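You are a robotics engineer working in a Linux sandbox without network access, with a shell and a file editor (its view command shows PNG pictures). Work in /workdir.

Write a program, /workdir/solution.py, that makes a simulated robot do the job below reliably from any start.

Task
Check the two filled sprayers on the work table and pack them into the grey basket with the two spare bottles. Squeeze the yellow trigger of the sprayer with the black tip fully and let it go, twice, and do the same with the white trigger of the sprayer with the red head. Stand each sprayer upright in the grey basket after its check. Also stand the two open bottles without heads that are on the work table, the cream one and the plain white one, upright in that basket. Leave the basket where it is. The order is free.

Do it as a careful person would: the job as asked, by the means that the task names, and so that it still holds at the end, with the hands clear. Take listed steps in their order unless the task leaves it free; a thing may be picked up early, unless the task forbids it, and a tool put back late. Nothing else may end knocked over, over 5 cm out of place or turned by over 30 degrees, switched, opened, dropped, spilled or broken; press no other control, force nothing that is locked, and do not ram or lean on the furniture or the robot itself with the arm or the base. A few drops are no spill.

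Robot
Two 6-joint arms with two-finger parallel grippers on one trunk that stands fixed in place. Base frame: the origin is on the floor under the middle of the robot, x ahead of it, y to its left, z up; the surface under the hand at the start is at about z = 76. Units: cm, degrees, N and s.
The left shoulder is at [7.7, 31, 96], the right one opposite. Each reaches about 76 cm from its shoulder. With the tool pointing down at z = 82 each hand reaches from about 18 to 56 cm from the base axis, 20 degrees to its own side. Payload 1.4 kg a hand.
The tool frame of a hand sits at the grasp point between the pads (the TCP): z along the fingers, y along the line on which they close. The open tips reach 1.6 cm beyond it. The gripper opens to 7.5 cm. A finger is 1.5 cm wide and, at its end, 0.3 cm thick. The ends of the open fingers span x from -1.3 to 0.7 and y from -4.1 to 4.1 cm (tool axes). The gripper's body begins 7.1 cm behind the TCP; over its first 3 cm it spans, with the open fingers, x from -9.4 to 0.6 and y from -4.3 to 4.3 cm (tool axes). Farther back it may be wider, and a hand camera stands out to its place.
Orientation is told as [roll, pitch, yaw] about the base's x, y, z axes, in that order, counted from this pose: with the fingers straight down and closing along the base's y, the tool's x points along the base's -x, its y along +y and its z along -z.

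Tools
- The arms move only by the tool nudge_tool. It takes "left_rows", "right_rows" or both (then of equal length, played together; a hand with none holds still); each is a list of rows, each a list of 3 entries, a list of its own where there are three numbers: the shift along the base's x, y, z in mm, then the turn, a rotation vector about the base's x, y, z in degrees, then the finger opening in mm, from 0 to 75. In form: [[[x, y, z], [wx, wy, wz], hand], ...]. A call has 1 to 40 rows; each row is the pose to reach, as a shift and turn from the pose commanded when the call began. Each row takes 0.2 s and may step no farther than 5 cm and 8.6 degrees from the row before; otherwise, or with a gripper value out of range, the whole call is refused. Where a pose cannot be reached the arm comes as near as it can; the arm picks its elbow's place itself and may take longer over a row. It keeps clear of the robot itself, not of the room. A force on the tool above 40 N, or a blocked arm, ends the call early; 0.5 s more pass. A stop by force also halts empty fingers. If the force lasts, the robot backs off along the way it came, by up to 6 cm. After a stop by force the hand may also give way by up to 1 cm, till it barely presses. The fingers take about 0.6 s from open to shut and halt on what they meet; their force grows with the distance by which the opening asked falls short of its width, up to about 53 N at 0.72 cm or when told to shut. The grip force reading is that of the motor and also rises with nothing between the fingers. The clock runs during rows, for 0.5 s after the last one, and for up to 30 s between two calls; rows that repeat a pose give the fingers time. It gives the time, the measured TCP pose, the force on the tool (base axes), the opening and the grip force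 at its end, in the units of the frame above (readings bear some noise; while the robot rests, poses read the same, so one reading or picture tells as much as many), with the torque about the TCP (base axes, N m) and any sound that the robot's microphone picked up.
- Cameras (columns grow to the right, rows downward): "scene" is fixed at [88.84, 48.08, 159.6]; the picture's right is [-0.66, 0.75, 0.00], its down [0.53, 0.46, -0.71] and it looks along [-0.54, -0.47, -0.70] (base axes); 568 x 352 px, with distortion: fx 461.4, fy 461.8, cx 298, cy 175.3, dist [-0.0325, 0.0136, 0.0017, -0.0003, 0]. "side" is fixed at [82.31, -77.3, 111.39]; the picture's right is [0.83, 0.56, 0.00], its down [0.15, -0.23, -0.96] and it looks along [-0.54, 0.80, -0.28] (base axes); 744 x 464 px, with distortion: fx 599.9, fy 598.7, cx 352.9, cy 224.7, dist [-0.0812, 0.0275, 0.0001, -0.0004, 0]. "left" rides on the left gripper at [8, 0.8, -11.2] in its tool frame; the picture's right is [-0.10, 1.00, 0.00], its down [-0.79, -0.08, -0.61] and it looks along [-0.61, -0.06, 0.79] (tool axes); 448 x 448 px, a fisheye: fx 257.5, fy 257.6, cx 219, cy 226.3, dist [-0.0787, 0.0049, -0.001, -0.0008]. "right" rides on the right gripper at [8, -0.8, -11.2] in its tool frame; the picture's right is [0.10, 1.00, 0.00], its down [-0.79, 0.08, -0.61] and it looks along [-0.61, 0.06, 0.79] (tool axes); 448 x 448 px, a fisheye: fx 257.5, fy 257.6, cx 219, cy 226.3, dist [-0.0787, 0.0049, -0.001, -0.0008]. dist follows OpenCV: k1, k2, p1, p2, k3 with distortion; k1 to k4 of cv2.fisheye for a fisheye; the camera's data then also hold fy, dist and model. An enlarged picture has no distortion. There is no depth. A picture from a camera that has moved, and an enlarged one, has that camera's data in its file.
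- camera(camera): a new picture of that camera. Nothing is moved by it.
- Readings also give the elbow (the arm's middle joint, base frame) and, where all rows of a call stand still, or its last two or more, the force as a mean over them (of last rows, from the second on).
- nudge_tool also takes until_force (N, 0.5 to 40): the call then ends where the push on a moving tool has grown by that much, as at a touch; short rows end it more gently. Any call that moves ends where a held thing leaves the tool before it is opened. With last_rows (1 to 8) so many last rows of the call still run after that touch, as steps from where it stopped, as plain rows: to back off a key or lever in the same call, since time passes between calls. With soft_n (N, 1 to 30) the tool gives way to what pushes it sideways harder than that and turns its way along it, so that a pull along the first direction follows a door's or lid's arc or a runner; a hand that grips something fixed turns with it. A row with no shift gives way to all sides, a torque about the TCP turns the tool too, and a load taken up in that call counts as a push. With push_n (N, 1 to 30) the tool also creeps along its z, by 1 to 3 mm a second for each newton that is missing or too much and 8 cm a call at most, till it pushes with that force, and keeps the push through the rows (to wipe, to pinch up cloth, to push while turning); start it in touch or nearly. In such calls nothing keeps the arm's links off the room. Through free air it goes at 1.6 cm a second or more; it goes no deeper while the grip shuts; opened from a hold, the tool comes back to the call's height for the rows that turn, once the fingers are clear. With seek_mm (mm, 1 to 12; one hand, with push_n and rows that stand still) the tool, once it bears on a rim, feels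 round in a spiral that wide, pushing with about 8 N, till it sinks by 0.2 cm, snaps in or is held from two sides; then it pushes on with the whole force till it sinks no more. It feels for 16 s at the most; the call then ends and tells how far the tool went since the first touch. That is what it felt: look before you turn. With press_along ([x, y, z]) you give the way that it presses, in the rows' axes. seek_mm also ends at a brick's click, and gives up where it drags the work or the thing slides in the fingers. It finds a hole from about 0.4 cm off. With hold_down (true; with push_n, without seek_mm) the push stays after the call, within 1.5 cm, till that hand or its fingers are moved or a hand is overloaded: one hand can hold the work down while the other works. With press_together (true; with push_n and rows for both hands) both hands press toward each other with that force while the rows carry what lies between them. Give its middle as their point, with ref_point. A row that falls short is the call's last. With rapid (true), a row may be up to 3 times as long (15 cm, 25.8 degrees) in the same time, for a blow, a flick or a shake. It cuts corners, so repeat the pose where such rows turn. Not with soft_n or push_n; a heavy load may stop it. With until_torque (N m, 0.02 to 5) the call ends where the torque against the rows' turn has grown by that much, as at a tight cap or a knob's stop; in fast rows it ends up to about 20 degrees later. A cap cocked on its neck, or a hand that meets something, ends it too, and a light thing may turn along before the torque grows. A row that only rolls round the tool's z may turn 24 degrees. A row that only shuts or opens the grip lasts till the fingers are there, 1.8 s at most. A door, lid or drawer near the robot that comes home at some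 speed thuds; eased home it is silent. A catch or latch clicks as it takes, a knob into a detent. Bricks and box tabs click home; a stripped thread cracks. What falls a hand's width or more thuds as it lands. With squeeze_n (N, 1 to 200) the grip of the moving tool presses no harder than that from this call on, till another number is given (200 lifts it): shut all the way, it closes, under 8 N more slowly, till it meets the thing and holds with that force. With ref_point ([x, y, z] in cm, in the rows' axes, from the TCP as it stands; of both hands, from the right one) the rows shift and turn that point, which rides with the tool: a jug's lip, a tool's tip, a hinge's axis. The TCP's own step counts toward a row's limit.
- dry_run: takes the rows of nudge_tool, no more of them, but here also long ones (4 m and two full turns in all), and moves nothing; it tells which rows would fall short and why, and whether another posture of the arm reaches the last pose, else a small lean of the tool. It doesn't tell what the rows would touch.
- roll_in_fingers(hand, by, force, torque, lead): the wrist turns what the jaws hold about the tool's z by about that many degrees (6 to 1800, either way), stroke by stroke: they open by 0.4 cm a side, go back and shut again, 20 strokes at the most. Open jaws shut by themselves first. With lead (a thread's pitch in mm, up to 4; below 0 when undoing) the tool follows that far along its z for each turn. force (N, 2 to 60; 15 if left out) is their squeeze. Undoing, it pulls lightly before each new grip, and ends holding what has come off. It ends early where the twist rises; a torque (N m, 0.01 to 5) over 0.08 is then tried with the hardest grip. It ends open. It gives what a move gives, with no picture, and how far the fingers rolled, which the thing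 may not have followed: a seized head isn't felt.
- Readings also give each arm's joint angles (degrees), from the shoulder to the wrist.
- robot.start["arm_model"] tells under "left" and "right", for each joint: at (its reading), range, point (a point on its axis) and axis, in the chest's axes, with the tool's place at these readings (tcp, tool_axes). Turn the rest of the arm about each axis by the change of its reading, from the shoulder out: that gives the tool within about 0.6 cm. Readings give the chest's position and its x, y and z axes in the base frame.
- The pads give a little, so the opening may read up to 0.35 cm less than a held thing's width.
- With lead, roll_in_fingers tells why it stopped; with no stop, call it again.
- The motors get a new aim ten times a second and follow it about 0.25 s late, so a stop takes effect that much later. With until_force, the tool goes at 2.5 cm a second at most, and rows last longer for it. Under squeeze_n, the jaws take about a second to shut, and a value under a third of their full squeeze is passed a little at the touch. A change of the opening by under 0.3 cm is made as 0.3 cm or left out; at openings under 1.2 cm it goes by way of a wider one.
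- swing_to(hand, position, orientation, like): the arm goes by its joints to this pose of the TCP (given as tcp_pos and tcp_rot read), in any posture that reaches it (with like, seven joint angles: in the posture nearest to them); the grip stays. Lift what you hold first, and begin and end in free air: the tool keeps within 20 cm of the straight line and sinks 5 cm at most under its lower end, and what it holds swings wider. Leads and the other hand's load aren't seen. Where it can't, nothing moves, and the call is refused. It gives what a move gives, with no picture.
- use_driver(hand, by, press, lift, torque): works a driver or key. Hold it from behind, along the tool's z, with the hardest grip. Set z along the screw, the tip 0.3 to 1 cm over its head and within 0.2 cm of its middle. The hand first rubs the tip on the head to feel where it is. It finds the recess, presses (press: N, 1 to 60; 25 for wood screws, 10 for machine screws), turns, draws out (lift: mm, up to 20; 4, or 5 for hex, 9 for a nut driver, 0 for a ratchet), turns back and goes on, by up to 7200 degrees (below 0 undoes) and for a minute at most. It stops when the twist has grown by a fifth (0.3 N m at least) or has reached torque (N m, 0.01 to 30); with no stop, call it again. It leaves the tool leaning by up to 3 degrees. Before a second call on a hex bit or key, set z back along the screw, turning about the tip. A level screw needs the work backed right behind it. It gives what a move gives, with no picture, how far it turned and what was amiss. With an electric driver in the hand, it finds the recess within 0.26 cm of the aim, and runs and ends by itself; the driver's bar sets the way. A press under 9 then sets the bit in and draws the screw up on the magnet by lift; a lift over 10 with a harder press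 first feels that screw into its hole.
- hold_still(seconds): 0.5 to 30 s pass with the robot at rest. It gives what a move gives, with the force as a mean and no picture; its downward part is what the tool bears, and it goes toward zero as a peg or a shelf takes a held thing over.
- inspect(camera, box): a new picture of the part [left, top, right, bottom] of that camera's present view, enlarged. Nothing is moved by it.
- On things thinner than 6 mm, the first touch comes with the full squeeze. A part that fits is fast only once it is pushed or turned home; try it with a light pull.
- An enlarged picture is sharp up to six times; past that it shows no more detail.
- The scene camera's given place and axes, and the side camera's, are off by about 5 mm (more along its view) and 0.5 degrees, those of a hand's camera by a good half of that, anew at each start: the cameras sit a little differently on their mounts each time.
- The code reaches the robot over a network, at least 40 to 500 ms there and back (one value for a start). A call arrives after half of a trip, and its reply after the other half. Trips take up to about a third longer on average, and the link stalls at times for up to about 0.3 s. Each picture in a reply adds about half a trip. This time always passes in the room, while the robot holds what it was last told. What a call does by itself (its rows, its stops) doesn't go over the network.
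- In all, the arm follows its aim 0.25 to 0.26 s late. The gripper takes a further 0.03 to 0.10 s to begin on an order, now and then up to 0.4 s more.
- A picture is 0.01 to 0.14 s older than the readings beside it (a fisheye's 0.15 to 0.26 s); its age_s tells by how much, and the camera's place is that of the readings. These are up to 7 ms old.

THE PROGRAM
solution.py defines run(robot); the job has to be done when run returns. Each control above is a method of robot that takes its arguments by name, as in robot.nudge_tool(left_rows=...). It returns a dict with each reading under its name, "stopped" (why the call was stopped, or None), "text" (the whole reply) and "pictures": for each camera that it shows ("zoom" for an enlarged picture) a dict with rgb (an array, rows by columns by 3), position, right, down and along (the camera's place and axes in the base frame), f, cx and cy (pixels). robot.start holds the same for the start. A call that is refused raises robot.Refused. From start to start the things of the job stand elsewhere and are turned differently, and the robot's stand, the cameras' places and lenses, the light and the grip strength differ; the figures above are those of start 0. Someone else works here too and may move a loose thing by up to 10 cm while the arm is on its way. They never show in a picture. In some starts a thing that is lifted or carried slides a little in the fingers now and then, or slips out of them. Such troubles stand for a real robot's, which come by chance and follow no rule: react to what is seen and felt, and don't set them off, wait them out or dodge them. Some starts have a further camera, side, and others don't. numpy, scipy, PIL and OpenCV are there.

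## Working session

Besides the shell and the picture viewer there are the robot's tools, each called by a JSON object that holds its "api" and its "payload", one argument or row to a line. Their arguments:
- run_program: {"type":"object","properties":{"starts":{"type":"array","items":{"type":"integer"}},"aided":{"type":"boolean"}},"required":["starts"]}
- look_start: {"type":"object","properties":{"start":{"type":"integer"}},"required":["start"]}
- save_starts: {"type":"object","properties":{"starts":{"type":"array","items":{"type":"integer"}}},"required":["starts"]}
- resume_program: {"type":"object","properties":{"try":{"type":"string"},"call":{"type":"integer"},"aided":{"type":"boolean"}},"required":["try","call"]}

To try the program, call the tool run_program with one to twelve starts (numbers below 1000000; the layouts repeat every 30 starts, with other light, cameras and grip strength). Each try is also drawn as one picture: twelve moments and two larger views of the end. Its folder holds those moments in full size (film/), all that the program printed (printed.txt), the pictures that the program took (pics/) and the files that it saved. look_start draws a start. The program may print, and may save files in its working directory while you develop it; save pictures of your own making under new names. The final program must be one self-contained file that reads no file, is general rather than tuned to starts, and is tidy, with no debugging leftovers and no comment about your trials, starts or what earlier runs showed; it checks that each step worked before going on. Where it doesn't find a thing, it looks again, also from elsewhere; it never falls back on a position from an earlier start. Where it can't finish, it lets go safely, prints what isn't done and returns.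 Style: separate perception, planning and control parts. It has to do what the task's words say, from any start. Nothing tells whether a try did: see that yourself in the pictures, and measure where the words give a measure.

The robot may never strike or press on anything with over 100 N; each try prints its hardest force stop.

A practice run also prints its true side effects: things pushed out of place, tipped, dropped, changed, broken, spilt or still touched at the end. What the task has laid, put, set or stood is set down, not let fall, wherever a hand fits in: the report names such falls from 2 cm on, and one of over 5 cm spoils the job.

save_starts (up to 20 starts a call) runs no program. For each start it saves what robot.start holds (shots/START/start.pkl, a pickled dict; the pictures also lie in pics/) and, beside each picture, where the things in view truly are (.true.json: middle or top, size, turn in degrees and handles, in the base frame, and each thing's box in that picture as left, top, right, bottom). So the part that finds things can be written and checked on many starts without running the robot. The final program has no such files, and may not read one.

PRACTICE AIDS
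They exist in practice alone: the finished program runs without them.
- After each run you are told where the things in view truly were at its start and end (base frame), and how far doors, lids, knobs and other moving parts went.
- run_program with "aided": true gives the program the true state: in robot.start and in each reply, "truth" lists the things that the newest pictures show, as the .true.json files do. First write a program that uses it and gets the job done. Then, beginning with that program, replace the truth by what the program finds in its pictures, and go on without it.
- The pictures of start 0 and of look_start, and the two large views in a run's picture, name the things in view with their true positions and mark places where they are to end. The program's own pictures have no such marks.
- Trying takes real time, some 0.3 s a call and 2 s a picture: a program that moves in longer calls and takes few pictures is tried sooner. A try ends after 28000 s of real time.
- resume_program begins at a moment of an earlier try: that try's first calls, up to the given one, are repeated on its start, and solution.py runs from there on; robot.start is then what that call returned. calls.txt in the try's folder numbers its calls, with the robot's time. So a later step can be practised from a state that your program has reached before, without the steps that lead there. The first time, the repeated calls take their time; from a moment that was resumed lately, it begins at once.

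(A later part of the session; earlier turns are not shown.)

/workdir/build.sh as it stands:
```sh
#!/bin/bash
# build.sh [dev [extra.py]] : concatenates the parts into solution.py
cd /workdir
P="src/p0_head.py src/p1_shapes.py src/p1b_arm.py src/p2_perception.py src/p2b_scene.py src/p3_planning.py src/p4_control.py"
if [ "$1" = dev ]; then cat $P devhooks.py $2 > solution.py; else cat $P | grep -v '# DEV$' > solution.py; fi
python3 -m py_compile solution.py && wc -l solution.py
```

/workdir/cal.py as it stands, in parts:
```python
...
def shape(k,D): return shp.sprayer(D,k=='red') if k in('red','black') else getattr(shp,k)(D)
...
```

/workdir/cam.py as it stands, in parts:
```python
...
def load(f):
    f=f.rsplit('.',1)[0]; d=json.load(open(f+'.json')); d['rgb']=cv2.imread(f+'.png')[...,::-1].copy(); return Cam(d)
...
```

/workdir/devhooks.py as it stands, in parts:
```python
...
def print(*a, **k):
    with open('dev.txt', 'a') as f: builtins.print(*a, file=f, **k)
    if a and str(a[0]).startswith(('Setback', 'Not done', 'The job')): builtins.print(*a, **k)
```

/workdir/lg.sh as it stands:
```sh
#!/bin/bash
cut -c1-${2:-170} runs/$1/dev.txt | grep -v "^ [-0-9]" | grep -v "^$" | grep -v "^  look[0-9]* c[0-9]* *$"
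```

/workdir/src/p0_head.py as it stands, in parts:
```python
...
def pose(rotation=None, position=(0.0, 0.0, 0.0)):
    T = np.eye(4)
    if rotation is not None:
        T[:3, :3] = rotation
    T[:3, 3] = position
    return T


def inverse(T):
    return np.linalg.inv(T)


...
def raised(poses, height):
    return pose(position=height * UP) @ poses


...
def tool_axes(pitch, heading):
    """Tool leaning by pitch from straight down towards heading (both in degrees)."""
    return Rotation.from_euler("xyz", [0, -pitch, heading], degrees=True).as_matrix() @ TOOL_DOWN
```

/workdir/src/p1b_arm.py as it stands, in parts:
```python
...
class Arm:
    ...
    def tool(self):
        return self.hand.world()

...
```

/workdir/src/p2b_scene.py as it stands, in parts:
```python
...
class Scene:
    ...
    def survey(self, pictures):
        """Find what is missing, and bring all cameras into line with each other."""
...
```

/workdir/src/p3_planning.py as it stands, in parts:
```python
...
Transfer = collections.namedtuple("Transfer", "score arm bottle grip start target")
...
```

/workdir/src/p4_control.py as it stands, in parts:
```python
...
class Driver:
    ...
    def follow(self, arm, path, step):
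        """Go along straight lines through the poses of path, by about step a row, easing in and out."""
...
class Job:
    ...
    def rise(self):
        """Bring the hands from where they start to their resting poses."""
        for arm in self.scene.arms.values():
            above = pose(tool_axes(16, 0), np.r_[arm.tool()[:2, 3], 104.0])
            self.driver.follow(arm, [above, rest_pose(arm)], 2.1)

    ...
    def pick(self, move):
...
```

```bash
cd /workdir && cp -r src src_bak3; python3 sm.py runs/016_start1006 runs/016_start10019 runs/016_start5000 | head -60 | cut -c1-220; for r in 1006 10019 5000; do echo "== $r"; ./lg.sh 016_start$r 140 | grep -B12 -A8 "^Setback" | head -30; done
```

```text
== runs/016_start1006
CHECK red right 1.7 sq4.75/22.0/54.8/1 sq4.72/20.0/55.3/1
PICK red left 1.6 p60 g1.81 unsettled0.61
CHECK black left 1.7 sq4.75/20.0/55.5/1 sq4.71/20.0/54.8/1
PICK black right 1.4 p75 g1.84
Setback: the right arm stopped in row 8 (right hand): the held thing left the tool; the commanded pose is now the measured one.
PICK black right 1.5 p70 g1.84
PICK first left 1.8 p35 g3.39
PICK second right 1.9 p35 g3.4
The job is done.
== runs/016_start10019
PICK second left 1.9 p35 g3.38
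PICK black left 1.4 p5 g1.86
PICK red right 1.4 p15 g1.84
Setback: the right arm stopped in row 7 (right hand): the held thing left the tool; the commanded pose is now the measured one.
PICK red right 1.6 p30 g1.84
CHECK black left 1.7 sq4.75/20.0/52.6/1 sq4.72/20.0/52.6/1
PICK black right 1.6 p60 g1.84
PICK first right 1.8 p25 g3.62
CHECK red right 1.7 sq4.75/20.0/48.9/1 sq4.75/20.0/50.8/1
PICK red right 1.6 p35 g1.84
The job is done.
== runs/016_start5000
CHECK red right 1.8 sq4.75/20.0/50.0/1 sq4.75/20.0/50.7/1
PICK red left 1.5 p70 g1.84
Setback: the left arm stopped in row 6 (left hand): the held thing left the tool; the commanded pose is now the measured one.
LOOK elsewhere left
LOOK elsewhere left
LOOK elsewhere left
LOOK elsewhere right
LOOK elsewhere right
LOOK elsewhere right
CHECK black left 1.8 sq4.78/20.0/45.2/1 sq4.75/20.0/50.1/1
PICK black right 1.5 p65 g1.81
PICK first left 1.7 p55 g3.32
PICK second right 1.9 p35 g3.48
LOOK elsewhere left
LOOK elsewhere left
LOOK elsewhere left
LOOK elsewhere right
LOOK elsewhere right
LOOK elsewhere right
LOOK elsewhere left
LOOK elsewhere left
LOOK elsewhere left
LOOK elsewhere right
LOOK elsewhere right
LOOK elsewhere right
LOOK elsewhere left
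LOOK elsewhere left
LOOK elsewhere left
LOOK elsewhere right
LOOK elsewhere right
LOOK elsewhere right
LOOK elsewhere left
LOOK elsewhere left
LOOK elsewhere left
LOOK elsewhere right
LOOK elsewhere right
LOOK elsewhere right
== 1006
   released 7.48 0.0
   settle 0.31 0.25 sag [0.2 0.2 0.2]
PICK sprayer with the black tip right 1.4 pitch 105 [ 0.8  0.  18.4]
   agree r 0.71 step [ 0.5 -0.1 -0.1  0.5  0.9  0.2]
   agree r 0.60 step [ 0.1  0.   0.  -0.3  0.4  0.1]
   settle 4.97 0.34r 0.21 sag [-0.2  0.1 -0.8]
   agree r 0.53 step [ 0.   0.2  0.1 -0.1 -0.  -0.1]
   gripped 1.84 40.4
   settle 2.05r 1.98r 1.16r 0.80 0.21 sag [0.1 0.8 5.2]
   agree r 0.11 step [ 0.3  0.2  0.1 -0.1  0.1  0.2]
  look028 c149 lack tip[0.6, -0.3, 0.3] tilt 1/1
   load 1.83 [ 0.91  0.02 18.22] 105 z 78.25 q [0.53 0.63]
Setback: the right arm stopped in row 8 (right hand): the held thing left the tool; the commanded pose is now the measured one.
   detect sprayer with the black tip [37.2 30.3 76. ] 0.73 2.0
   agree l 0.77 step [-0.   0.1 -0.1 -0.  -0.2  0.1]
   agree r 0.74 step [ 0.1 -0.   0.  -0.1 -0.1 -0.2]
PICK sprayer with the black tip right 1.5 pitch 110 [ 0.8  0.  18.4]
   agree r 0.72 step [ 0.1 -0.  -0.2  0.5  0.2 -0.3]
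   agree r 0.67 step [ 0.   0.  -0.1 -0.3  0.4  0.1]
   settle 5.06 0.16r 0.06 sag [  3.6 -18.3  10.7]
   agree r 0.56 step [ 0.   0.1  0.   0.   0.1 -0.1]
== 10019
   agree r 0.93 step [-0.2  0.2 -0.1  0.6 -0.2 -0.1]
  look016 c83 lack tip[0.4, -0.4, -0.0]
   agree r 0.96 step [ 0.2  0.1 -0.2  0.  -0.2 -0.4]
  look017 c87 lack tip[0.4, -0.4, -0.0] n bottle[0.4, -0.3, -0.3]
   settle 5.03 0.08 sag [ 0.   0.  -0.1]
   agree r 0.97 step [ 0.1  0.1 -0.   0.1 -0.   0.1]
  look018 c89 lack tip[0.4, -0.4, -0.0] n bottle[0.4, -0.3, -0.3]
   gripped 1.84 40.9
   settle 0.94 0.15 sag [0.5 0.  0.7]
   agree r 0.88 step [-0.  -0.   0.1 -0.3  0.   0.1]
  look019 c95 red head[0.2, -0.2, -0.1] tilt 1/1 lack tip[0.4, -0.4, -0.0] n bottle[0.4, -0.3, -0.3]
   load 1.84 [ 0.69  0.02 18.35] 165 z 78.3 q [0.87 0.91]
Setback: the right arm stopped in row 7 (right hand): the held thing left the tool; the commanded pose is now the measured one.
   detect sprayer with the red head [ 33.6 -28.1  76. ] 0.83 2.0
   agree l 0.76 step [-0.   0.   0.  -0.  -0.2  0.1]
   agree r 0.78 step [ 0.1 -0.1  0.1 -0.1  0.   0.1]
  look020 c103 lack tip[0.4, -0.4, -0.0] n bottle[0.4, -0.3, -0.3]
PICK sprayer with the red head right 1.6 pitch 150 [ 0.8  0.  18.4]
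   agree r 0.93 step [-0.2 -0.  -0.   0.4  0.  -0.1]
  look021 c107 lack tip[0.4, -0.4, -0.0] n bottle[0.4, -0.2, -0.3]
   agree r 0.96 step [-0.1  0.2 -0.1 -0.  -0.   0. ]
== 5000
   released 7.51 0.0
   settle 0.35 0.11 sag [-0.  -0.1 -0.1]
PICK sprayer with the red head left 1.5 pitch 110 [ 0.8  0.  18.4]
   agree l 0.79 step [ 0.7  0.4 -0.1 -0.4  1.1 -0.3]
   agree l 0.70 step [ 0.2 -0.  -0.   0.   0.5 -0.1]
   settle 5.00 0.29 sag [-0.2 -0.2 -0.6]
   agree l 0.59 step [ 0.1 -0.  -0.  -0.1  0.3 -0. ]
   gripped 1.84 40.5
   settle 2.06r 1.92r 1.59r 1.00r 0.15 sag [ 0.2 -1.   5.8]
   agree l 0.38 step [ 0.2 -0.1  0.   0.5  0.4 -0.4]
  look013 c66 red head[0.2, 0.3, 0.2] tilt 0/0
   load 1.81 [9.100e-01 1.000e-02 1.858e+01] 110 z 78.32 q [0.41 0.62]
Setback: the left arm stopped in row 6 (left hand): the held thing left the tool; the commanded pose is now the measured one.
   detect sprayer with the red head [55.3  4.  76. ] 0.05 1.71
   detect sprayer with the red head [58.3 -0.9 76. ] 0.0 3.59
   agree l 0.77 step [-0.1 -0.  -0.   0.4 -0.6 -0. ]
   agree r 0.76 step [ 0.1  0.   0.  -0.3 -0.1 -0.1]
LOOK elsewhere left
   detect sprayer with the red head [55.3  4.  76. ] 0.08 1.71
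   detect sprayer with the red head [58.8 -2.4 76. ] -0.04 3.72
   agree l 0.84 step [-0.1 -0.1 -0.1 -0.2  0.1 -0.1]
```

```bash
cd /workdir && grep -h -A4 "  stroke" runs/016_start9/dev.txt | grep "stroke\|trig\|squeezed" | cut -c1-60 | paste - - ; grep -h "squeezed" runs/016_*/dev.txt | awk '{printf "%s/%s/%s/%s ",$2,$3,$4,$5}'; echo;  grep -h "trig " runs/016_*/dev.txt | sed 's/.* \(...-trig [0-9.]*\).*/\1/' | sort | uniq -c
```

```text
   stroke 4.86 31.9	  look027 c128 bla-trig 20.0
   squeezed 4.78 20.0 52.0 1	   stroke 4.93 29.9
  look029 c136 bla-trig 20.0	   squeezed 4.78 20.0 47.4 1
   stroke 4.78 33.3	  look049 c241 red-trig 20.0
   squeezed 4.78 20.0 55.4 1	   stroke 4.75 33.6
  look051 c251 red-trig 20.0	   squeezed 4.74 22.0 56.0 1
4.75/20.0/52.6/1 4.72/20.0/52.6/1 4.75/20.0/48.9/1 4.75/20.0/50.8/1 4.75/22.0/54.8/1 4.72/20.0/55.3/1 4.75/20.0/55.5/1 4.71/20.0/54.8/1 4.75/20.0/54.3/1 4.75/20.0/54.3/1 4.75/20.0/50.2/1 4.73/20.0/54.5/1 4.76/20.0/49.6/1 4.76/20.0/49.6/1 4.76/20.0/49.6/1 4.8/20.0/49.4/1 4.76/20.0/55.1/1 4.78/20.0/55.5/1 4.78/20.0/55.0/1 5.01/24.0/56.1/1 4.72/20.0/58.3/1 4.7/20.0/58.2/1 4.76/20.0/57.8/1 4.73/20.0/58.2/1 4.75/20.0/50.0/1 4.75/20.0/50.7/1 4.78/20.0/45.2/1 4.75/20.0/50.1/1 4.76/22.0/51.3/1 4.76/22.0/53.2/1 4.74/20.0/53.7/1 4.76/20.0/48.8/1 4.75/20.0/54.2/1 4.75/20.0/54.6/1 4.72/20.0/55.5/1 4.72/20.0/55.4/1 4.77/20.0/57.0/1 4.77/20.0/57.5/1 4.74/20.0/57.3/1 4.74/20.0/57.6/1 4.78/20.0/52.0/1 4.78/20.0/47.4/1 4.78/20.0/55.4/1 4.74/22.0/56.0/1 4.77/20.0/53.5/1 4.75/20.0/52.7/1 4.75/20.0/53.8/1 4.73/20.0/53.0/1 
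      1 bla-trig 19.9
     23 bla-trig 20.0
     24 red-trig 20.0
```

```bash
cd /workdir && sed -n 60,76p runs/016_start5000/calls.txt | cut -c1-200; python3 - <<'E'
import cv2,numpy as np,pickle
a=cv2.imread('/workdir/runs/016_start5000/look013.jpg'); b=cv2.imread('/workdir/runs/016_start5000/look014.jpg'); print(a.shape,b.shape)
w=max(a.shape[1],b.shape[1]); f=lambda i: np.pad(i,((0,0),(0,w-i.shape[1]),(0,0)))
cv2.imwrite('/workdir/v/a.png',cv2.resize(np.vstack([f(a),f(b)]),None,fx=0.55,fy=0.55,interpolation=cv2.INTER_AREA))
L=pickle.load(open('/workdir/runs/016_start5000/look014.pkl','rb'))
for t in L['truth']: print({k:v for k,v in t.items() if k!='box'})
E
```

```text
60 124.2 s nudge_tool
61 126.4 s nudge_tool
62 128.3 s nudge_tool
63 129.9 s nudge_tool
64 130.4 s camera
65 130.9 s camera
66 131.6 s camera
67 135.4 s nudge_tool
68 136.9 s nudge_tool
69 139.0 s nudge_tool
70 144.9 s nudge_tool
71 150.8 s nudge_tool
72 151.2 s camera
73 151.8 s camera
74 152.3 s camera
75 152.9 s camera
76 162.2 s nudge_tool
(672, 2834, 3) (672, 3506, 3)
{'name': 'black-tipped spray head trigger', 'centre': [37.0, 30.4, 92.4], 'handles': [[37.0, 31.4, 91.1]], 'moves': 'turns', 'axis': [-1.0, 0.0, 0.0], 'pivot': [37.0, 30.2, 94.9], 'now': -0.0, 'shut_open': [0.0, 20.0]}
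{'name': 'spray bottle', 'centre': [37.0, 27.0, 83.7], 'size': [9.1, 9.1, 15.5], 'yaw': -90.0, 'tilt': 0, 'foot_top_z': [76.0, 91.5]}
{'name': 'grey basket', 'top': [55.2, -2.2, 76.3], 'size': [27.6, 19.2], 'yaw': -4.0}
{'name': 'red spray head trigger', 'centre': [39.6, -49.6, 78.1], 'handles': [[39.2, -48.5, 77.1]], 'moves': 'turns', 'axis': [0.94, 0.07, -0.33], 'pivot': [40.0, -52.1, 78.6], 'now': -0.0, 'shut_open': [0.0, 20.0]}
{'name': 'spray bottle', 'centre': [39.9, -40.6, 80.6], 'size': [9.1, 9.1, 15.5], 'yaw': 20.0, 'tilt': 85, 'foot_top_z': [74.2, 87.1]}
{'name': 'spray bottle', 'centre': [48.2, -27.1, 83.7], 'size': [9.1, 9.1, 15.5], 'yaw': 93.0, 'tilt': 0, 'foot_top_z': [76.0, 91.5]}
{'name': 'spray bottle', 'centre': [58.2, 22.7, 83.7], 'size': [9.1, 9.1, 15.5], 'yaw': 90.0, 'tilt': 0, 'foot_top_z': [76.0, 91.5]}
{'name': 'black-tipped spray head nozzle', 'centre': [37.0, 31.9, 96.3], 'handles': [[37.0, 31.9, 96.3]], 'moves': 'turns', 'axis': [0.0, 0.93, 0.37], 'pivot': [37.0, 31.3, 96.1], 'now': 90.0, 'shut_open': [0.0, 90.0]}
{'name': 'black-tipped spray head', 'centre': [37.0, 27.4, 86.8], 'size': [8.2, 3.3, 19.9], 'yaw': -90.0, 'tilt': 0, 'foot_top_z': [76.8, 96.7]}
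{'name': 'red spray head', 'centre': [40.0, -43.7, 80.5], 'size': [8.2, 3.3, 19.9], 'yaw': 20.0, 'tilt': 85, 'foot_top_z': [75.2, 85.8]}
{'name': 'red spray head nozzle', 'centre': [39.6, -53.7, 77.2], 'handles': [[39.6, -53.7, 77.1]], 'moves': 'turns', 'axis': [-0.26, -0.47, -0.84], 'pivot': [39.8, -53.4, 77.7], 'now': 90.0, 'shut_open': [0.0, 90.0]}
```

View /workdir/v/a.png

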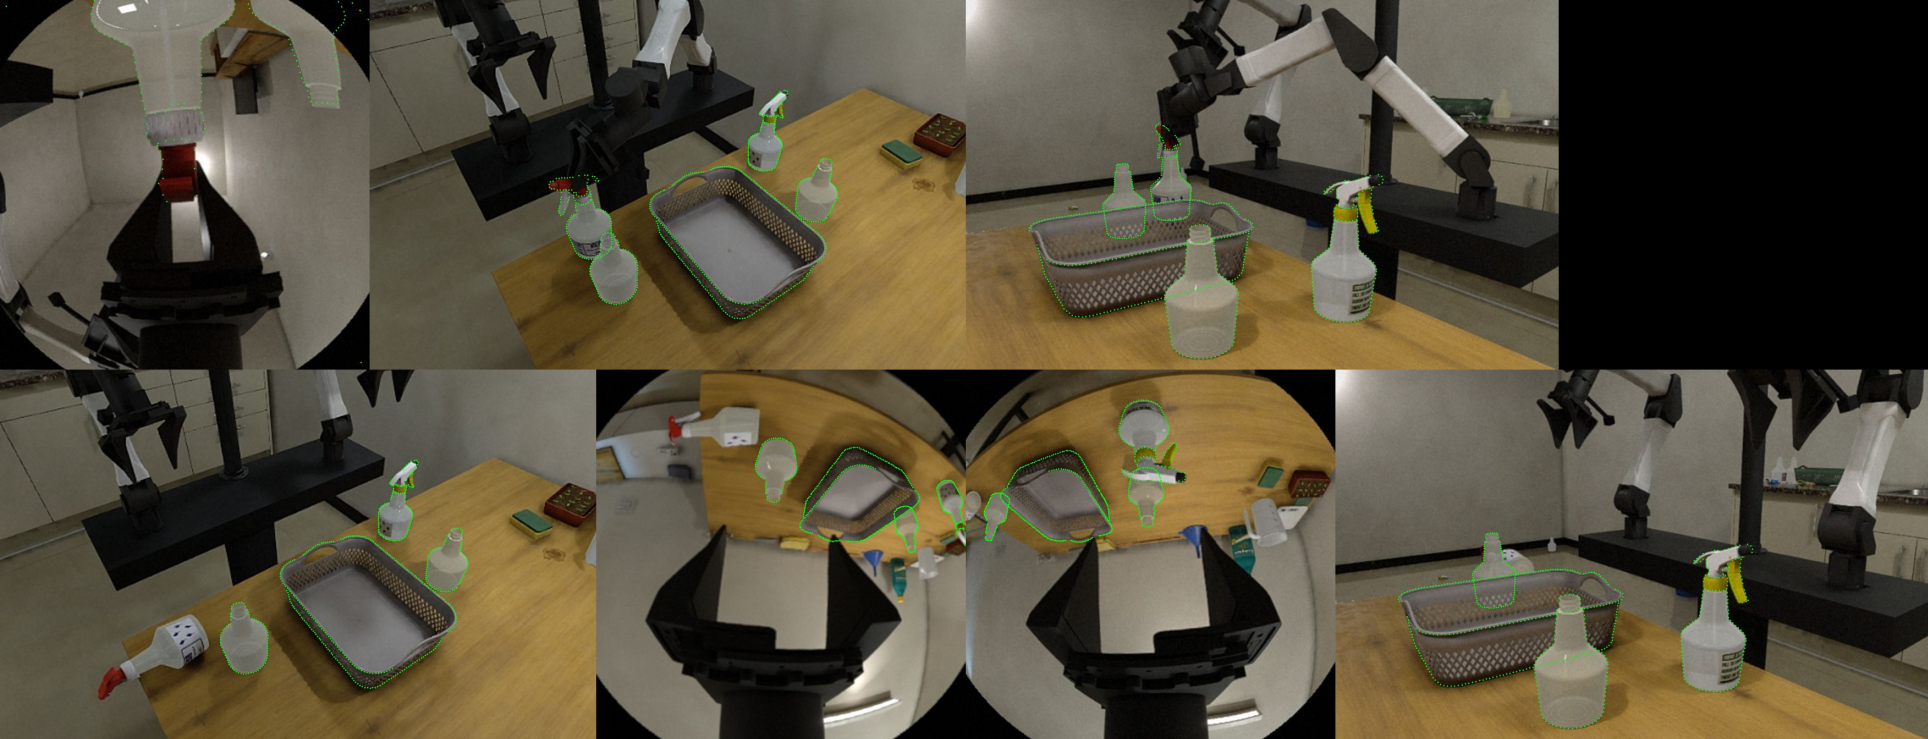

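```bash
cd /workdir && cat > e20.py <<'E'
import cv2, numpy as np
def run(robot):
    s = robot.start
    print(s["text"][:900])
    ims = []
    for c in ("scene", "side", "left"):
        r = robot.camera(camera=c); ims.append(cv2.resize(r["pictures"][c]["rgb"][..., ::-1], (600, 400)))
        if c == "scene":
            for t in r["truth"]:
                if t["name"] == "spray bottle" and t["centre"][1] < 0: print(t["centre"], t["tilt"])
    cv2.imwrite("a.png", np.hstack(ims))
E
cp e20.py solution.py
```

```text
(no output)
```

{"api": "resume_program", "payload": {
  "try": "runs/016_start5000",
  "call": 67,
  "aided": true
}}

```text
start 5000: the program ran to its end; ended at 137 s after 3 calls; force stops 0; side effects: bottle tipped; bottle was dropped, not set down; picture: runs/017_start5000/film.png
truly, at the start (base frame, cm): black-tipped spray head trigger middle [37.0, 30.4, 92.4], turned to -0.0 degrees (shut 0.0, open 20.0); spray bottle middle [37.0, 27.0, 83.7], turned -90.0 degrees; grey basket top [55.2, -2.2, 76.3], turned -4.0 degrees; red spray head trigger middle [37.0, -30.5, 92.4], turned to -0.0 degrees (shut 0.0, open 20.0); spray bottle middle [37.0, -27.0, 83.7], turned 90.0 degrees; spray bottle middle [48.2, -27.1, 83.7], turned 93.0 degrees; spray bottle middle [58.2, 22.7, 83.7], turned 90.0 degrees; black-tipped spray head middle [37.0, 27.4, 86.8], turned -90.0 degrees; red spray head middle [37.0, -27.4, 86.8], turned 90.0 degrees; black-tipped spray head nozzle middle [37.0, 31.9, 96.3], turned to 90.0 degrees (shut 0.0, open 90.0); red spray head nozzle middle [37.0, -31.9, 96.3], turned to 90.0 degrees (shut 0.0, open 90.0); basket middle [55.2, -2.2, 81.3], turned -4.0 degrees
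truly, at the end (base frame, cm): black-tipped spray head trigger middle [37.0, 30.4, 92.4], turned to -0.0 degrees (shut 0.0, open 20.0); spray bottle middle [37.0, 27.0, 83.7], turned -90.0 degrees; grey basket top [55.2, -2.2, 76.3], turned -4.0 degrees; red spray head trigger middle [39.6, -49.6, 78.1], turned to -0.0 degrees (shut 0.0, open 20.0); spray bottle middle [39.9, -40.6, 80.6], turned 20.0 degrees; spray bottle middle [48.2, -27.1, 83.7], turned 93.0 degrees; spray bottle middle [58.2, 22.7, 83.7], turned 90.0 degrees; red spray head middle [40.0, -43.7, 80.5], turned 20.0 degrees; red spray head nozzle middle [39.6, -53.7, 77.2], turned to 90.0 degrees (shut 0.0, open 90.0); basket middle [55.2, -2.2, 81.3], turned -4.0 degrees
truly, parts that move: black-tipped spray head trigger turns from 0 (shut) to 20 (open) degrees: -0 at the start, -0 to -0 on the way, -0 at the end; red spray head trigger turns from 0 (shut) to 20 (open) degrees: -0 at the start, -0 to 20 on the way, -0 at the end; black-tipped spray head nozzle turns from 0 (shut) to 90 (open) degrees: 90 at the start, 90 to 90 on the way, 90 at the end; red spray head nozzle turns from 0 (shut) to 90 (open) degrees: 90 at the start, 90 to 90 on the way, 90 at the end
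time: 135.4
left_tcp_pos: [36.92, -26.28, 105.28]
left_tcp_rot: [35.8, -76.5, -120.9]
left_contact_force: [0.2, -0.3, 0.5]
left_torque: [0.04, 0.0, 0.03]
left_grip_width: 0.0
left_finger_force: 28.3
left_joint angles: [54.9, 36.6, 0.0, 73.8, -7.9, 61.2, -14.1]
left_elbow: [16.2, 15.5, 117.19]
right_tcp_pos: [27.01, -29.52, 110.88]
right_tcp_rot: [3.1, -29.4, 1.3]
right_contact_force: [-0.7, 0.3, 0.8]
right_torque: [0.01, -0.01, 0.02]
right_grip_width: 7.51
right_finger_force: 0.0
right_joint angles: [-1.8, -22.6, 0.0, 93.7, 79.6, 85.3, -2.7]
right_elbow: [-2.11, -29.72, 120.42]
left joints allow a turn about the tool's z of: [100.0, -130.0]
chest position: [0.0, -0.0, 96.01]
chest axes: [[1.0, 0.0, 0.0], [0.0, 1.0, 0.0], [0.0, 0.0, 1.0]]
stopped in row 6 (left hand): the held thing left the tool; the commanded pose is now the measured one
[40.1, -40.6, 80.6] 85
[48.2, -27.1, 83.7] 0
```

```bash
cd /workdir && cat > e20.py <<'E'
import cv2, numpy as np
def run(robot):
    ims = []
    def state(r, tag):
        c = robot.camera(camera="scene")
        im = c["pictures"]["scene"]["rgb"][110:330, 60:220, ::-1]; ims.append(cv2.resize(im, None, fx=1.5, fy=1.5))
        b = [(t["centre"], t["tilt"]) for t in c["truth"] if t["name"] == "spray bottle" and t["centre"][1] < 0 and t["centre"][0] < 44]
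        print(tag, r["time"], r["left_tcp_pos"], r["left_grip_width"], r["left_finger_force"], r["left_contact_force"], b, (r["stopped"] or "")[:40], r.get("heard"))
    r = robot.hold_still(seconds=3); state(r, "still")
    for k in range(12):
        r = robot.nudge_tool(left_rows=[[[0, 0, 3], [0, 0, 0], 0], [[0, 0, 6], [0, 0, 0], 0]]); state(r, k)
        if r["left_grip_width"] < 0.5: break
    cv2.imwrite("a.png", np.hstack(ims[-7:]))
E
cp e20.py solution.py
```

```text
(no output)
```

{"api": "resume_program", "payload": {
  "try": "runs/016_start5000",
  "call": 66,
  "aided": true
}}

```text
start 5000: the program ran to its end; ended at 142 s after 8 calls; force stops 0; side effects: bottle tipped; bottle was dropped, not set down; picture: runs/018_start5000/film.png
truly, at the start (base frame, cm): black-tipped spray head trigger middle [37.0, 30.4, 92.4], turned to -0.0 degrees (shut 0.0, open 20.0); spray bottle middle [37.0, 27.0, 83.7], turned -90.0 degrees; grey basket top [55.2, -2.2, 76.3], turned -4.0 degrees; red spray head trigger middle [37.0, -30.5, 92.4], turned to -0.0 degrees (shut 0.0, open 20.0); spray bottle middle [37.0, -27.0, 83.7], turned 90.0 degrees; spray bottle middle [48.2, -27.1, 83.7], turned 93.0 degrees; spray bottle middle [58.2, 22.7, 83.7], turned 90.0 degrees; black-tipped spray head middle [37.0, 27.4, 86.8], turned -90.0 degrees; red spray head middle [37.0, -27.4, 86.8], turned 90.0 degrees; black-tipped spray head nozzle middle [37.0, 31.9, 96.3], turned to 90.0 degrees (shut 0.0, open 90.0); red spray head nozzle middle [37.0, -31.9, 96.3], turned to 90.0 degrees (shut 0.0, open 90.0); basket middle [55.2, -2.2, 81.3], turned -4.0 degrees
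truly, at the end (base frame, cm): black-tipped spray head trigger middle [37.0, 30.4, 92.4], turned to -0.0 degrees (shut 0.0, open 20.0); spray bottle middle [37.0, 27.0, 83.7], turned -90.0 degrees; grey basket top [55.2, -2.2, 76.3], turned -4.0 degrees; red spray head trigger middle [21.2, -92.7, 8.2], turned to -0.0 degrees (shut 0.0, open 20.0); spray bottle middle [21.7, -84.2, 4.6], turned 170.0 degrees; spray bottle middle [48.2, -27.1, 83.7], turned 93.0 degrees; spray bottle middle [58.2, 22.7, 83.7], turned 90.0 degrees; basket middle [55.2, -2.2, 81.3], turned -4.0 degrees
truly, parts that move: black-tipped spray head trigger turns from 0 (shut) to 20 (open) degrees: -0 at the start, -0 to -0 on the way, -0 at the end; red spray head trigger turns from 0 (shut) to 20 (open) degrees: -0 at the start, -0 to 20 on the way, -0 at the end; black-tipped spray head nozzle turns from 0 (shut) to 90 (open) degrees: 90 at the start, 90 to 90 on the way, 90 at the end; red spray head nozzle turns from 0 (shut) to 90 (open) degrees: 90 at the start, 90 to 90 on the way, 90 at the end
still 135.7 [37.08, -27.75, 97.76] 1.81 39.6 [1.0, -0.5, -5.5] [([36.9, -26.2, 85.8], 0)]  None
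0 137.7 [37.2, -27.88, 98.36] 1.81 39.8 [0.0, -0.2, -6.6] [([37.1, -26.5, 86.4], 0)]  None
1 139.5 [37.32, -28.09, 99.53] 1.94 0.0 [-1.3, 0.3, -4.1] [([39.9, -41.1, 80.8], 83)]  None
2 141.4 [37.63, -28.47, 102.86] 0.0 28.4 [-0.4, 0.3, 0.1] [([21.2, -84.0, 4.6], 85)] stopped in row 1 (left hand): the held t thud, thud
```

```bash
cd /workdir && cat > e20.py <<'E'
import cv2, numpy as np
def run(robot):
    def state(r, tag):
        b = [(t["centre"], t.get("tilt"), t.get("yaw")) for t in r.get("truth", []) if t["name"] in ("spray bottle", "red spray head nozzle") and t["centre"][1] < 0 and t["centre"][0] < 44]
        print(tag, r.get("time"), r.get("left_tcp_pos"), r.get("left_grip_width"), r.get("left_finger_force"), b, (r["stopped"] or "")[:40], r.get("heard"))
    for k in range(14):
        r = robot.nudge_tool(left_rows=[[[0, 0, 2 if k > 1 else 4], [0, 0, 0], 0]]); state(r, k)
        if r["left_finger_force"] < 20 or r["left_grip_width"] < 0.5: break
    for k in range(4):
        r = robot.dry_run(left_rows=[[[0, 0, 2], [0, 0, 0], 0]]); state(r, "dry")
E
cp e20.py solution.py
```

```text
(no output)
```

{"api": "resume_program", "payload": {
  "try": "runs/016_start5000",
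  "call": 66,
  "aided": true
}}

```text
start 5000: the program ran to its end; ended at 140 s after 9 calls; force stops 0; side effects: bottle tipped; picture: runs/019_start5000/film.png
truly, at the start (base frame, cm): black-tipped spray head trigger middle [37.0, 30.4, 92.4], turned to -0.0 degrees (shut 0.0, open 20.0); spray bottle middle [37.0, 27.0, 83.7], turned -90.0 degrees; grey basket top [55.2, -2.2, 76.3], turned -4.0 degrees; red spray head trigger middle [37.0, -30.5, 92.4], turned to -0.0 degrees (shut 0.0, open 20.0); spray bottle middle [37.0, -27.0, 83.7], turned 90.0 degrees; spray bottle middle [48.2, -27.1, 83.7], turned 93.0 degrees; spray bottle middle [58.2, 22.7, 83.7], turned 90.0 degrees; black-tipped spray head middle [37.0, 27.4, 86.8], turned -90.0 degrees; red spray head middle [37.0, -27.4, 86.8], turned 90.0 degrees; black-tipped spray head nozzle middle [37.0, 31.9, 96.3], turned to 90.0 degrees (shut 0.0, open 90.0); red spray head nozzle middle [37.0, -31.9, 96.3], turned to 90.0 degrees (shut 0.0, open 90.0); basket middle [55.2, -2.2, 81.3], turned -4.0 degrees
truly, at the end (base frame, cm): black-tipped spray head trigger middle [37.0, 30.4, 92.4], turned to -0.0 degrees (shut 0.0, open 20.0); spray bottle middle [37.0, 27.0, 83.7], turned -90.0 degrees; grey basket top [55.2, -2.2, 76.3], turned -4.0 degrees; red spray head trigger middle [44.1, -46.9, 78.3], turned to -0.0 degrees (shut 0.0, open 20.0); spray bottle middle [41.8, -38.2, 80.6], turned 35.0 degrees; spray bottle middle [48.2, -27.1, 83.7], turned 93.0 degrees; spray bottle middle [58.2, 22.7, 83.7], turned 90.0 degrees; red spray head middle [42.9, -41.0, 80.5], turned 35.0 degrees; red spray head nozzle middle [45.2, -50.8, 77.4], turned to 90.0 degrees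 (shut 0.0, open 90.0); basket middle [55.2, -2.2, 81.3], turned -4.0 degrees
truly, parts that move: black-tipped spray head trigger turns from 0 (shut) to 20 (open) degrees: -0 at the start, -0 to -0 on the way, -0 at the end; red spray head trigger turns from 0 (shut) to 20 (open) degrees: -0 at the start, -0 to -0 on the way, -0 at the end; black-tipped spray head nozzle turns from 0 (shut) to 90 (open) degrees: 90 at the start, 90 to 90 on the way, 90 at the end; red spray head nozzle turns from 0 (shut) to 90 (open) degrees: 90 at the start, 90 to 90 on the way, 90 at the end
0 132.9 [37.17, -27.83, 98.16] 1.81 40.2 [([37.0, -26.4, 86.2], 0, 91.0), ([37.1, -31.2, 98.8], None, None)]  None
1 134.0 [37.24, -27.92, 98.59] 1.81 39.9 [([37.1, -26.6, 86.6], 0, 91.0), ([37.1, -31.3, 99.2], None, None)]  None
2 135.1 [37.25, -27.94, 98.75] 1.81 40.0 [([37.1, -26.6, 86.8], 0, 91.0), ([37.1, -31.3, 99.4], None, None)]  None
3 136.2 [37.29, -27.96, 99.01] 1.81 40.5 [([37.1, -26.6, 87.0], 0, 91.0), ([37.2, -31.4, 99.6], None, None)]  None
4 138.4 [37.58, -28.43, 103.67] 0.0 39.2 [([41.8, -38.2, 80.6], 85, 35.0)] stopped in row 1 (left hand): the held t None
dry None None None None [([41.8, -38.2, 80.6], 85, 35.0)]  None
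dry None None None None [([41.8, -38.2, 80.6], 85, 35.0)]  None
dry None None None None [([41.8, -38.2, 80.6], 85, 35.0)]  None
dry None None None None [([41.8, -38.2, 80.6], 85, 35.0)]  None
```

```bash
cd /workdir && cat > e21.py <<'E'

def run(robot):
    import builtins
    job = Job(robot); sc = job.scene; job.rise(); job.survey()
    s = sc.sprayers[0]
    for name, pitch, heading, at in CASES:
        arm = sc.arms[name]
        job.pick(Transfer(1, arm, s, pose(tool_axes(pitch, heading), at), s.T, None))
        def tr(r): return [(t["centre"], t.get("tilt"), t.get("yaw")) for t in r["truth"] if t["name"] == "spray bottle" and t["centre"][1] < 0 and t["centre"][0] < 46]
        builtins.print("held", np.round(inverse(s.T)[:3, 3], 2), tr(job.driver.last))
        try:
            for k in range(8):
                job.driver.follow(arm, [raised(arm.tool(), 0.5)], 0.5)
                builtins.print(k, arm.width, job.driver.last[name + "_finger_force"], tr(job.driver.last))
        except Setback as e:
            builtins.print(str(e)[:60], tr(job.driver.last))
        builtins.print(tr(robot.hold_still(seconds=1)))
CASES = [("right", 10, 0, (0.8, 0, 18.4))]
E
./build.sh dev e21.py
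```

```text
1881 solution.py
```

{"api": "run_program", "payload": {
  "starts": [5000],
  "aided": true
}}

```text
start 5000: the program ran to its end; ended at 64 s after 34 calls; force stops 0; side effects: bottle/cap is still touched; picture: runs/020_start5000/film.png
truly, at the start (base frame, cm): black-tipped spray head trigger middle [37.0, 30.4, 92.4], turned to -0.0 degrees (shut 0.0, open 20.0); spray bottle middle [37.0, 27.0, 83.7], turned -90.0 degrees; grey basket top [55.2, -2.2, 76.3], turned -4.0 degrees; red spray head trigger middle [37.0, -30.5, 92.4], turned to -0.0 degrees (shut 0.0, open 20.0); spray bottle middle [37.0, -27.0, 83.7], turned 90.0 degrees; spray bottle middle [48.2, -27.1, 83.7], turned 93.0 degrees; spray bottle middle [58.2, 22.7, 83.7], turned 90.0 degrees; black-tipped spray head middle [37.0, 27.4, 86.8], turned -90.0 degrees; red spray head middle [37.0, -27.4, 86.8], turned 90.0 degrees; black-tipped spray head nozzle middle [37.0, 31.9, 96.3], turned to 90.0 degrees (shut 0.0, open 90.0); red spray head nozzle middle [37.0, -31.9, 96.3], turned to 90.0 degrees (shut 0.0, open 90.0); basket middle [55.2, -2.2, 81.3], turned -4.0 degrees
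truly, at the end (base frame, cm): black-tipped spray head trigger middle [37.0, 30.4, 92.4], turned to -0.0 degrees (shut 0.0, open 20.0); spray bottle middle [37.0, 27.0, 83.7], turned -90.0 degrees; grey basket top [55.2, -2.2, 76.3], turned -4.0 degrees; red spray head trigger middle [37.1, -30.5, 98.5], turned to -0.0 degrees (shut 0.0, open 20.0); spray bottle middle [37.0, -27.0, 89.9], turned 90.0 degrees; spray bottle middle [48.2, -27.1, 83.7], turned 93.0 degrees; spray bottle middle [58.2, 22.7, 83.7], turned 90.0 degrees; red spray head middle [37.0, -27.4, 92.9], turned 90.0 degrees; red spray head nozzle middle [37.2, -31.9, 102.5], turned to 90.0 degrees (shut 0.0, open 90.0); black-tipped spray head nozzle middle [37.0, 31.9, 96.3], turned to 90.0 degrees (shut 0.0, open 90.0); black-tipped spray head middle [37.0, 27.4, 86.8], turned -90.0 degrees; basket middle [55.2, -2.2, 81.3], turned -4.0 degrees
truly, parts that move: black-tipped spray head trigger turns from 0 (shut) to 20 (open) degrees: -0 at the start, -0 to -0 on the way, -0 at the end; red spray head trigger turns from 0 (shut) to 20 (open) degrees: -0 at the start, -0 to -0 on the way, -0 at the end; black-tipped spray head nozzle turns from 0 (shut) to 90 (open) degrees: 90 at the start, 90 to 90 on the way, 90 at the end; red spray head nozzle turns from 0 (shut) to 90 (open) degrees: 90 at the start, 90 to 90 on the way, 90 at the end
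held [ 0.77 -0.   18.1 ] [([36.9, -27.0, 86.0], 1, 90.0)]
0 1.89 46.1 [([36.8, -27.0, 86.5], 1, 90.0)]
1 1.89 45.6 [([36.9, -27.0, 87.1], 1, 90.0)]
2 1.89 45.7 [([36.8, -27.0, 87.4], 1, 90.0)]
3 1.89 46.3 [([36.9, -27.0, 88.0], 1, 90.0)]
4 1.89 45.8 [([36.9, -27.0, 88.4], 1, 90.0)]
5 1.89 45.8 [([36.9, -27.0, 88.9], 1, 90.0)]
6 1.89 45.5 [([36.9, -27.0, 89.5], 1, 90.0)]
7 1.89 45.7 [([37.0, -27.0, 89.9], 1, 90.0)]
[([37.0, -27.0, 89.9], 1, 90.0)]
```

```bash
cd /workdir && cat > e20.py <<'E'
import cv2, numpy as np
def run(robot):
    def state(r, tag):
        b = [(t["centre"], t.get("tilt"), t.get("yaw")) for t in r.get("truth", []) if t["name"] in ("spray bottle", "red spray head nozzle") and t["centre"][1] < 0 and t["centre"][0] < 46]
        print(tag, r.get("time"), r.get("left_tcp_pos"), r.get("left_tcp_rot"), r.get("left_grip_width"), r.get("left_finger_force"), b, (r["stopped"] or "")[:40], r.get("heard"))
    r = robot.hold_still(seconds=3); robot.camera(camera="scene")
    for k in range(12):
        r = robot.nudge_tool(left_rows=[[[0, 0, 3], [0, 0, 0], 0], [[0, 0, 6], [0, 0, 0], 0]]); state(r, k)
        if r["left_finger_force"] < 20 or r["left_grip_width"] < 0.5: break
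        robot.camera(camera="scene")
    r = robot.camera(camera="left"); state(r, "cam"); cv2.imwrite("a.png", r["pictures"]["left"]["rgb"][..., ::-1]); print(r["pictures"]["left"].get("age_s"))
    state(robot.hold_still(seconds=0.5), "hold")
E
cp e20.py solution.py; sed -n 48,60p runs/016_start5000/calls.txt | tr '\n' ';'
```

```text
48 105.0 s nudge_tool;49 105.4 s camera;50 106.0 s camera;51 106.5 s camera;52 110.5 s nudge_tool;53 110.9 s camera;54 111.5 s camera;55 112.1 s camera;56 115.7 s nudge_tool;57 116.2 s camera;58 119.6 s nudge_tool;59 122.1 s nudge_tool;60 124.2 s nudge_tool;
```

{"api": "resume_program", "payload": {
  "try": "runs/016_start5000",
  "call": 66,
  "aided": true
}}

```text
start 5000: the program ran to its end; ended at 142 s after 7 calls; force stops 0; side effects: bottle tipped; bottle was dropped, not set down; picture: runs/021_start5000/film.png
truly, at the start (base frame, cm): black-tipped spray head trigger middle [37.0, 30.4, 92.4], turned to -0.0 degrees (shut 0.0, open 20.0); spray bottle middle [37.0, 27.0, 83.7], turned -90.0 degrees; grey basket top [55.2, -2.2, 76.3], turned -4.0 degrees; red spray head trigger middle [37.0, -30.5, 92.4], turned to -0.0 degrees (shut 0.0, open 20.0); spray bottle middle [37.0, -27.0, 83.7], turned 90.0 degrees; spray bottle middle [48.2, -27.1, 83.7], turned 93.0 degrees; spray bottle middle [58.2, 22.7, 83.7], turned 90.0 degrees; black-tipped spray head middle [37.0, 27.4, 86.8], turned -90.0 degrees; red spray head middle [37.0, -27.4, 86.8], turned 90.0 degrees; black-tipped spray head nozzle middle [37.0, 31.9, 96.3], turned to 90.0 degrees (shut 0.0, open 90.0); red spray head nozzle middle [37.0, -31.9, 96.3], turned to 90.0 degrees (shut 0.0, open 90.0); basket middle [55.2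, -2.2, 81.3], turned -4.0 degrees
truly, at the end (base frame, cm): black-tipped spray head trigger middle [37.0, 30.4, 92.4], turned to -0.0 degrees (shut 0.0, open 20.0); spray bottle middle [37.0, 27.0, 83.7], turned -90.0 degrees; grey basket top [55.2, -2.2, 76.3], turned -4.0 degrees; red spray head trigger middle [20.3, -92.7, 7.7], turned to -0.0 degrees (shut 0.0, open 20.0); spray bottle middle [21.4, -83.9, 4.9], turned 159.0 degrees; spray bottle middle [48.2, -27.1, 83.7], turned 93.0 degrees; spray bottle middle [58.2, 22.7, 83.7], turned 90.0 degrees; basket middle [55.2, -2.2, 81.3], turned -4.0 degrees
truly, parts that move: black-tipped spray head trigger turns from 0 (shut) to 20 (open) degrees: -0 at the start, -0 to -0 on the way, -0 at the end; red spray head trigger turns from 0 (shut) to 20 (open) degrees: -0 at the start, -0 to -0 on the way, -0 at the end; black-tipped spray head nozzle turns from 0 (shut) to 90 (open) degrees: 90 at the start, 90 to 90 on the way, 90 at the end; red spray head nozzle turns from 0 (shut) to 90 (open) degrees: 90 at the start, 90 to 90 on the way, 90 at the end
0 137.7 [37.2, -27.88, 98.36] [10.8, -72.0, -100.3] 1.81 39.8 [([37.1, -26.5, 86.4], 0, 91.0), ([37.1, -31.3, 99.0], None, None)]  None
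1 139.5 [37.32, -28.09, 99.53] [13.2, -72.7, -102.7] 1.94 0.0 [([37.5, -28.0, 84.3], 7, 90.0), ([37.8, -34.4, 96.2], None, None)]  None
cam None None None None None [([39.9, -41.1, 80.8], 83, 30.0), ([40.2, -54.2, 77.5], None, None)]  None
0.226
hold 141.5 [37.58, -28.56, 102.86] [28.0, -75.6, -117.2] 0.0 28.2 [([24.0, -80.6, 5.7], 86, 166.0)]  thud, thud, thud
```

```bash
cd /workdir && cat > e20.py <<'E'
import cv2, numpy as np
def run(robot):
    def state(r, tag):
        b = [(t["centre"], t.get("tilt"), t.get("yaw")) for t in r.get("truth", []) if t["name"] in ("spray bottle", "black-tipped spray head nozzle") and t["centre"][1] > 20 and t["centre"][0] < 46]
        print(tag, r.get("time"), r.get("right_tcp_pos"), r.get("right_grip_width"), r.get("right_finger_force"), b, (r["stopped"] or "")[:40], r.get("heard"))
    robot.camera(camera="scene")
    for k in range(12):
        r = robot.nudge_tool(right_rows=[[[0, 0, 3], [0, 0, 0], 0], [[0, 0, 6], [0, 0, 0], 0]]); state(r, k)
        if r["right_finger_force"] < 20 or r["right_grip_width"] < 0.5: break
    state(robot.hold_still(seconds=0.5), "hold")
E
cp e20.py solution.py; sed -n 146,152p runs/016_start1006/calls.txt | tr '\n' ';'
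```

```text
146 238.8 s nudge_tool;147 238.8 s camera;148 238.9 s camera;149 239.1 s camera;150 242.7 s nudge_tool;151 243.8 s nudge_tool;152 245.6 s nudge_tool;
```

{"api": "resume_program", "payload": {
  "try": "runs/016_start1006",
  "call": 149,
  "aided": true
}}

```text
start 1006: the program ran to its end; ended at 242 s after 3 calls; force stops 0; side effects: none; picture: runs/022_start1006/film.png
truly, at the start (base frame, cm): black-tipped spray head trigger middle [37.0, 35.5, 92.4], turned to -0.0 degrees (shut 0.0, open 20.0); spray bottle middle [37.0, 32.0, 83.7], turned -90.0 degrees; grey basket top [56.7, 4.0, 76.3], turned 81.0 degrees; red spray head trigger middle [37.0, -25.5, 92.4], turned to -0.0 degrees (shut 0.0, open 20.0); spray bottle middle [37.0, -22.0, 83.7], turned 90.0 degrees; spray bottle middle [49.0, -21.1, 83.7], turned 90.0 degrees; spray bottle middle [58.4, 38.7, 83.7], turned -174.0 degrees; red spray head middle [37.0, -22.4, 86.8], turned 90.0 degrees; black-tipped spray head middle [37.0, 32.4, 86.8], turned -90.0 degrees; red spray head nozzle middle [37.0, -26.9, 96.3], turned to 90.0 degrees (shut 0.0, open 90.0); black-tipped spray head nozzle middle [37.0, 36.9, 96.3], turned to 90.0 degrees (shut 0.0, open 90.0); basket middle [56.7, 4.0, 81.3], turned 81.0 degrees
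truly, at the end (base frame, cm): black-tipped spray head trigger middle [37.4, 35.7, 92.4], turned to -0.0 degrees (shut 0.0, open 20.0); spray bottle middle [37.2, 32.3, 83.7], turned -94.0 degrees; grey basket top [56.7, 4.0, 76.3], turned 81.0 degrees; red spray head trigger middle [66.6, 10.5, 92.7], turned to -0.0 degrees (shut 0.0, open 20.0); spray bottle middle [63.3, 11.6, 84.0], turned 162.0 degrees; spray bottle middle [49.0, -21.1, 83.7], turned 90.0 degrees; spray bottle middle [58.4, 38.7, 83.7], turned -174.0 degrees; black-tipped spray head nozzle middle [37.6, 37.1, 96.3], turned to 90.0 degrees (shut 0.0, open 90.0); black-tipped spray head middle [37.2, 32.7, 86.8], turned -94.0 degrees; red spray head middle [63.7, 11.5, 87.1], turned 162.0 degrees; red spray head nozzle middle [67.9, 10.0, 96.6], turned to 90.0 degrees (shut 0.0, open 90.0); basket middle [56.7, 4.0, 81.3], turned 81.0 degrees
truly, parts that move: black-tipped spray head trigger turns from 0 (shut) to 20 (open) degrees: -0 at the start, -0 to 20 on the way, -0 at the end; red spray head trigger turns from 0 (shut) to 20 (open) degrees: -0 at the start, -0 to 20 on the way, -0 at the end; red spray head nozzle turns from 0 (shut) to 90 (open) degrees: 90 at the start, 90 to 90 on the way, 90 at the end; black-tipped spray head nozzle turns from 0 (shut) to 90 (open) degrees: 90 at the start, 90 to 90 on the way, 90 at the end
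0 241.0 [37.92, 32.34, 101.07] 0.0 30.2 [([37.2, 32.3, 83.7], 0, -94.0), ([37.6, 37.1, 96.3], None, None)] stopped in row 2 (right hand): the held  None
hold 242.1 [37.92, 32.34, 101.08] 0.0 29.7 [([37.2, 32.3, 83.7], 0, -94.0), ([37.6, 37.1, 96.3], None, None)]  None
```

```bash
cd /workdir && cat > e20.py <<'E'
import cv2, numpy as np
def run(robot):
    def state(r, tag):
        b = [(t["centre"], t.get("tilt"), t.get("yaw")) for t in r.get("truth", []) if t["name"] in ("spray bottle", "red spray head nozzle") and t["centre"][1] < 0 and t["centre"][0] < 46]
        print(tag, r.get("time"), r.get("left_tcp_pos"), r.get("left_grip_width"), r.get("left_finger_force"), b, (r["stopped"] or "")[:40], r.get("heard"))
    robot.camera(camera="scene")
    state(robot.nudge_tool(left_rows=[[[0, 0, 0], [0, 0, 0], 75]]), "at")
    state(robot.nudge_tool(left_rows=[[[0, 0, -4], [0, 0, 0], 75], [[0, 0, -8], [0, 0, 0], 75]]), "low")
    state(robot.nudge_tool(left_rows=[[[0, 0, 0], [0, 0, 0], 0]] * 4, squeeze_n=45), "grip")
    r = robot.nudge_tool(left_rows=[[[0, 0, 5 * k], [0, 0, 0], 0] for k in range(1, 13)]); state(r, "up")
    for k in range(12):
        r = robot.nudge_tool(left_rows=[[[0, 0, 3], [0, 0, 0], 0], [[0, 0, 6], [0, 0, 0], 0]]); state(r, k)
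        if r["left_finger_force"] < 20 or r["left_grip_width"] < 0.5: break
    state(robot.hold_still(seconds=0.5), "hold")
E
cp e20.py solution.py
```

```text
(no output)
```

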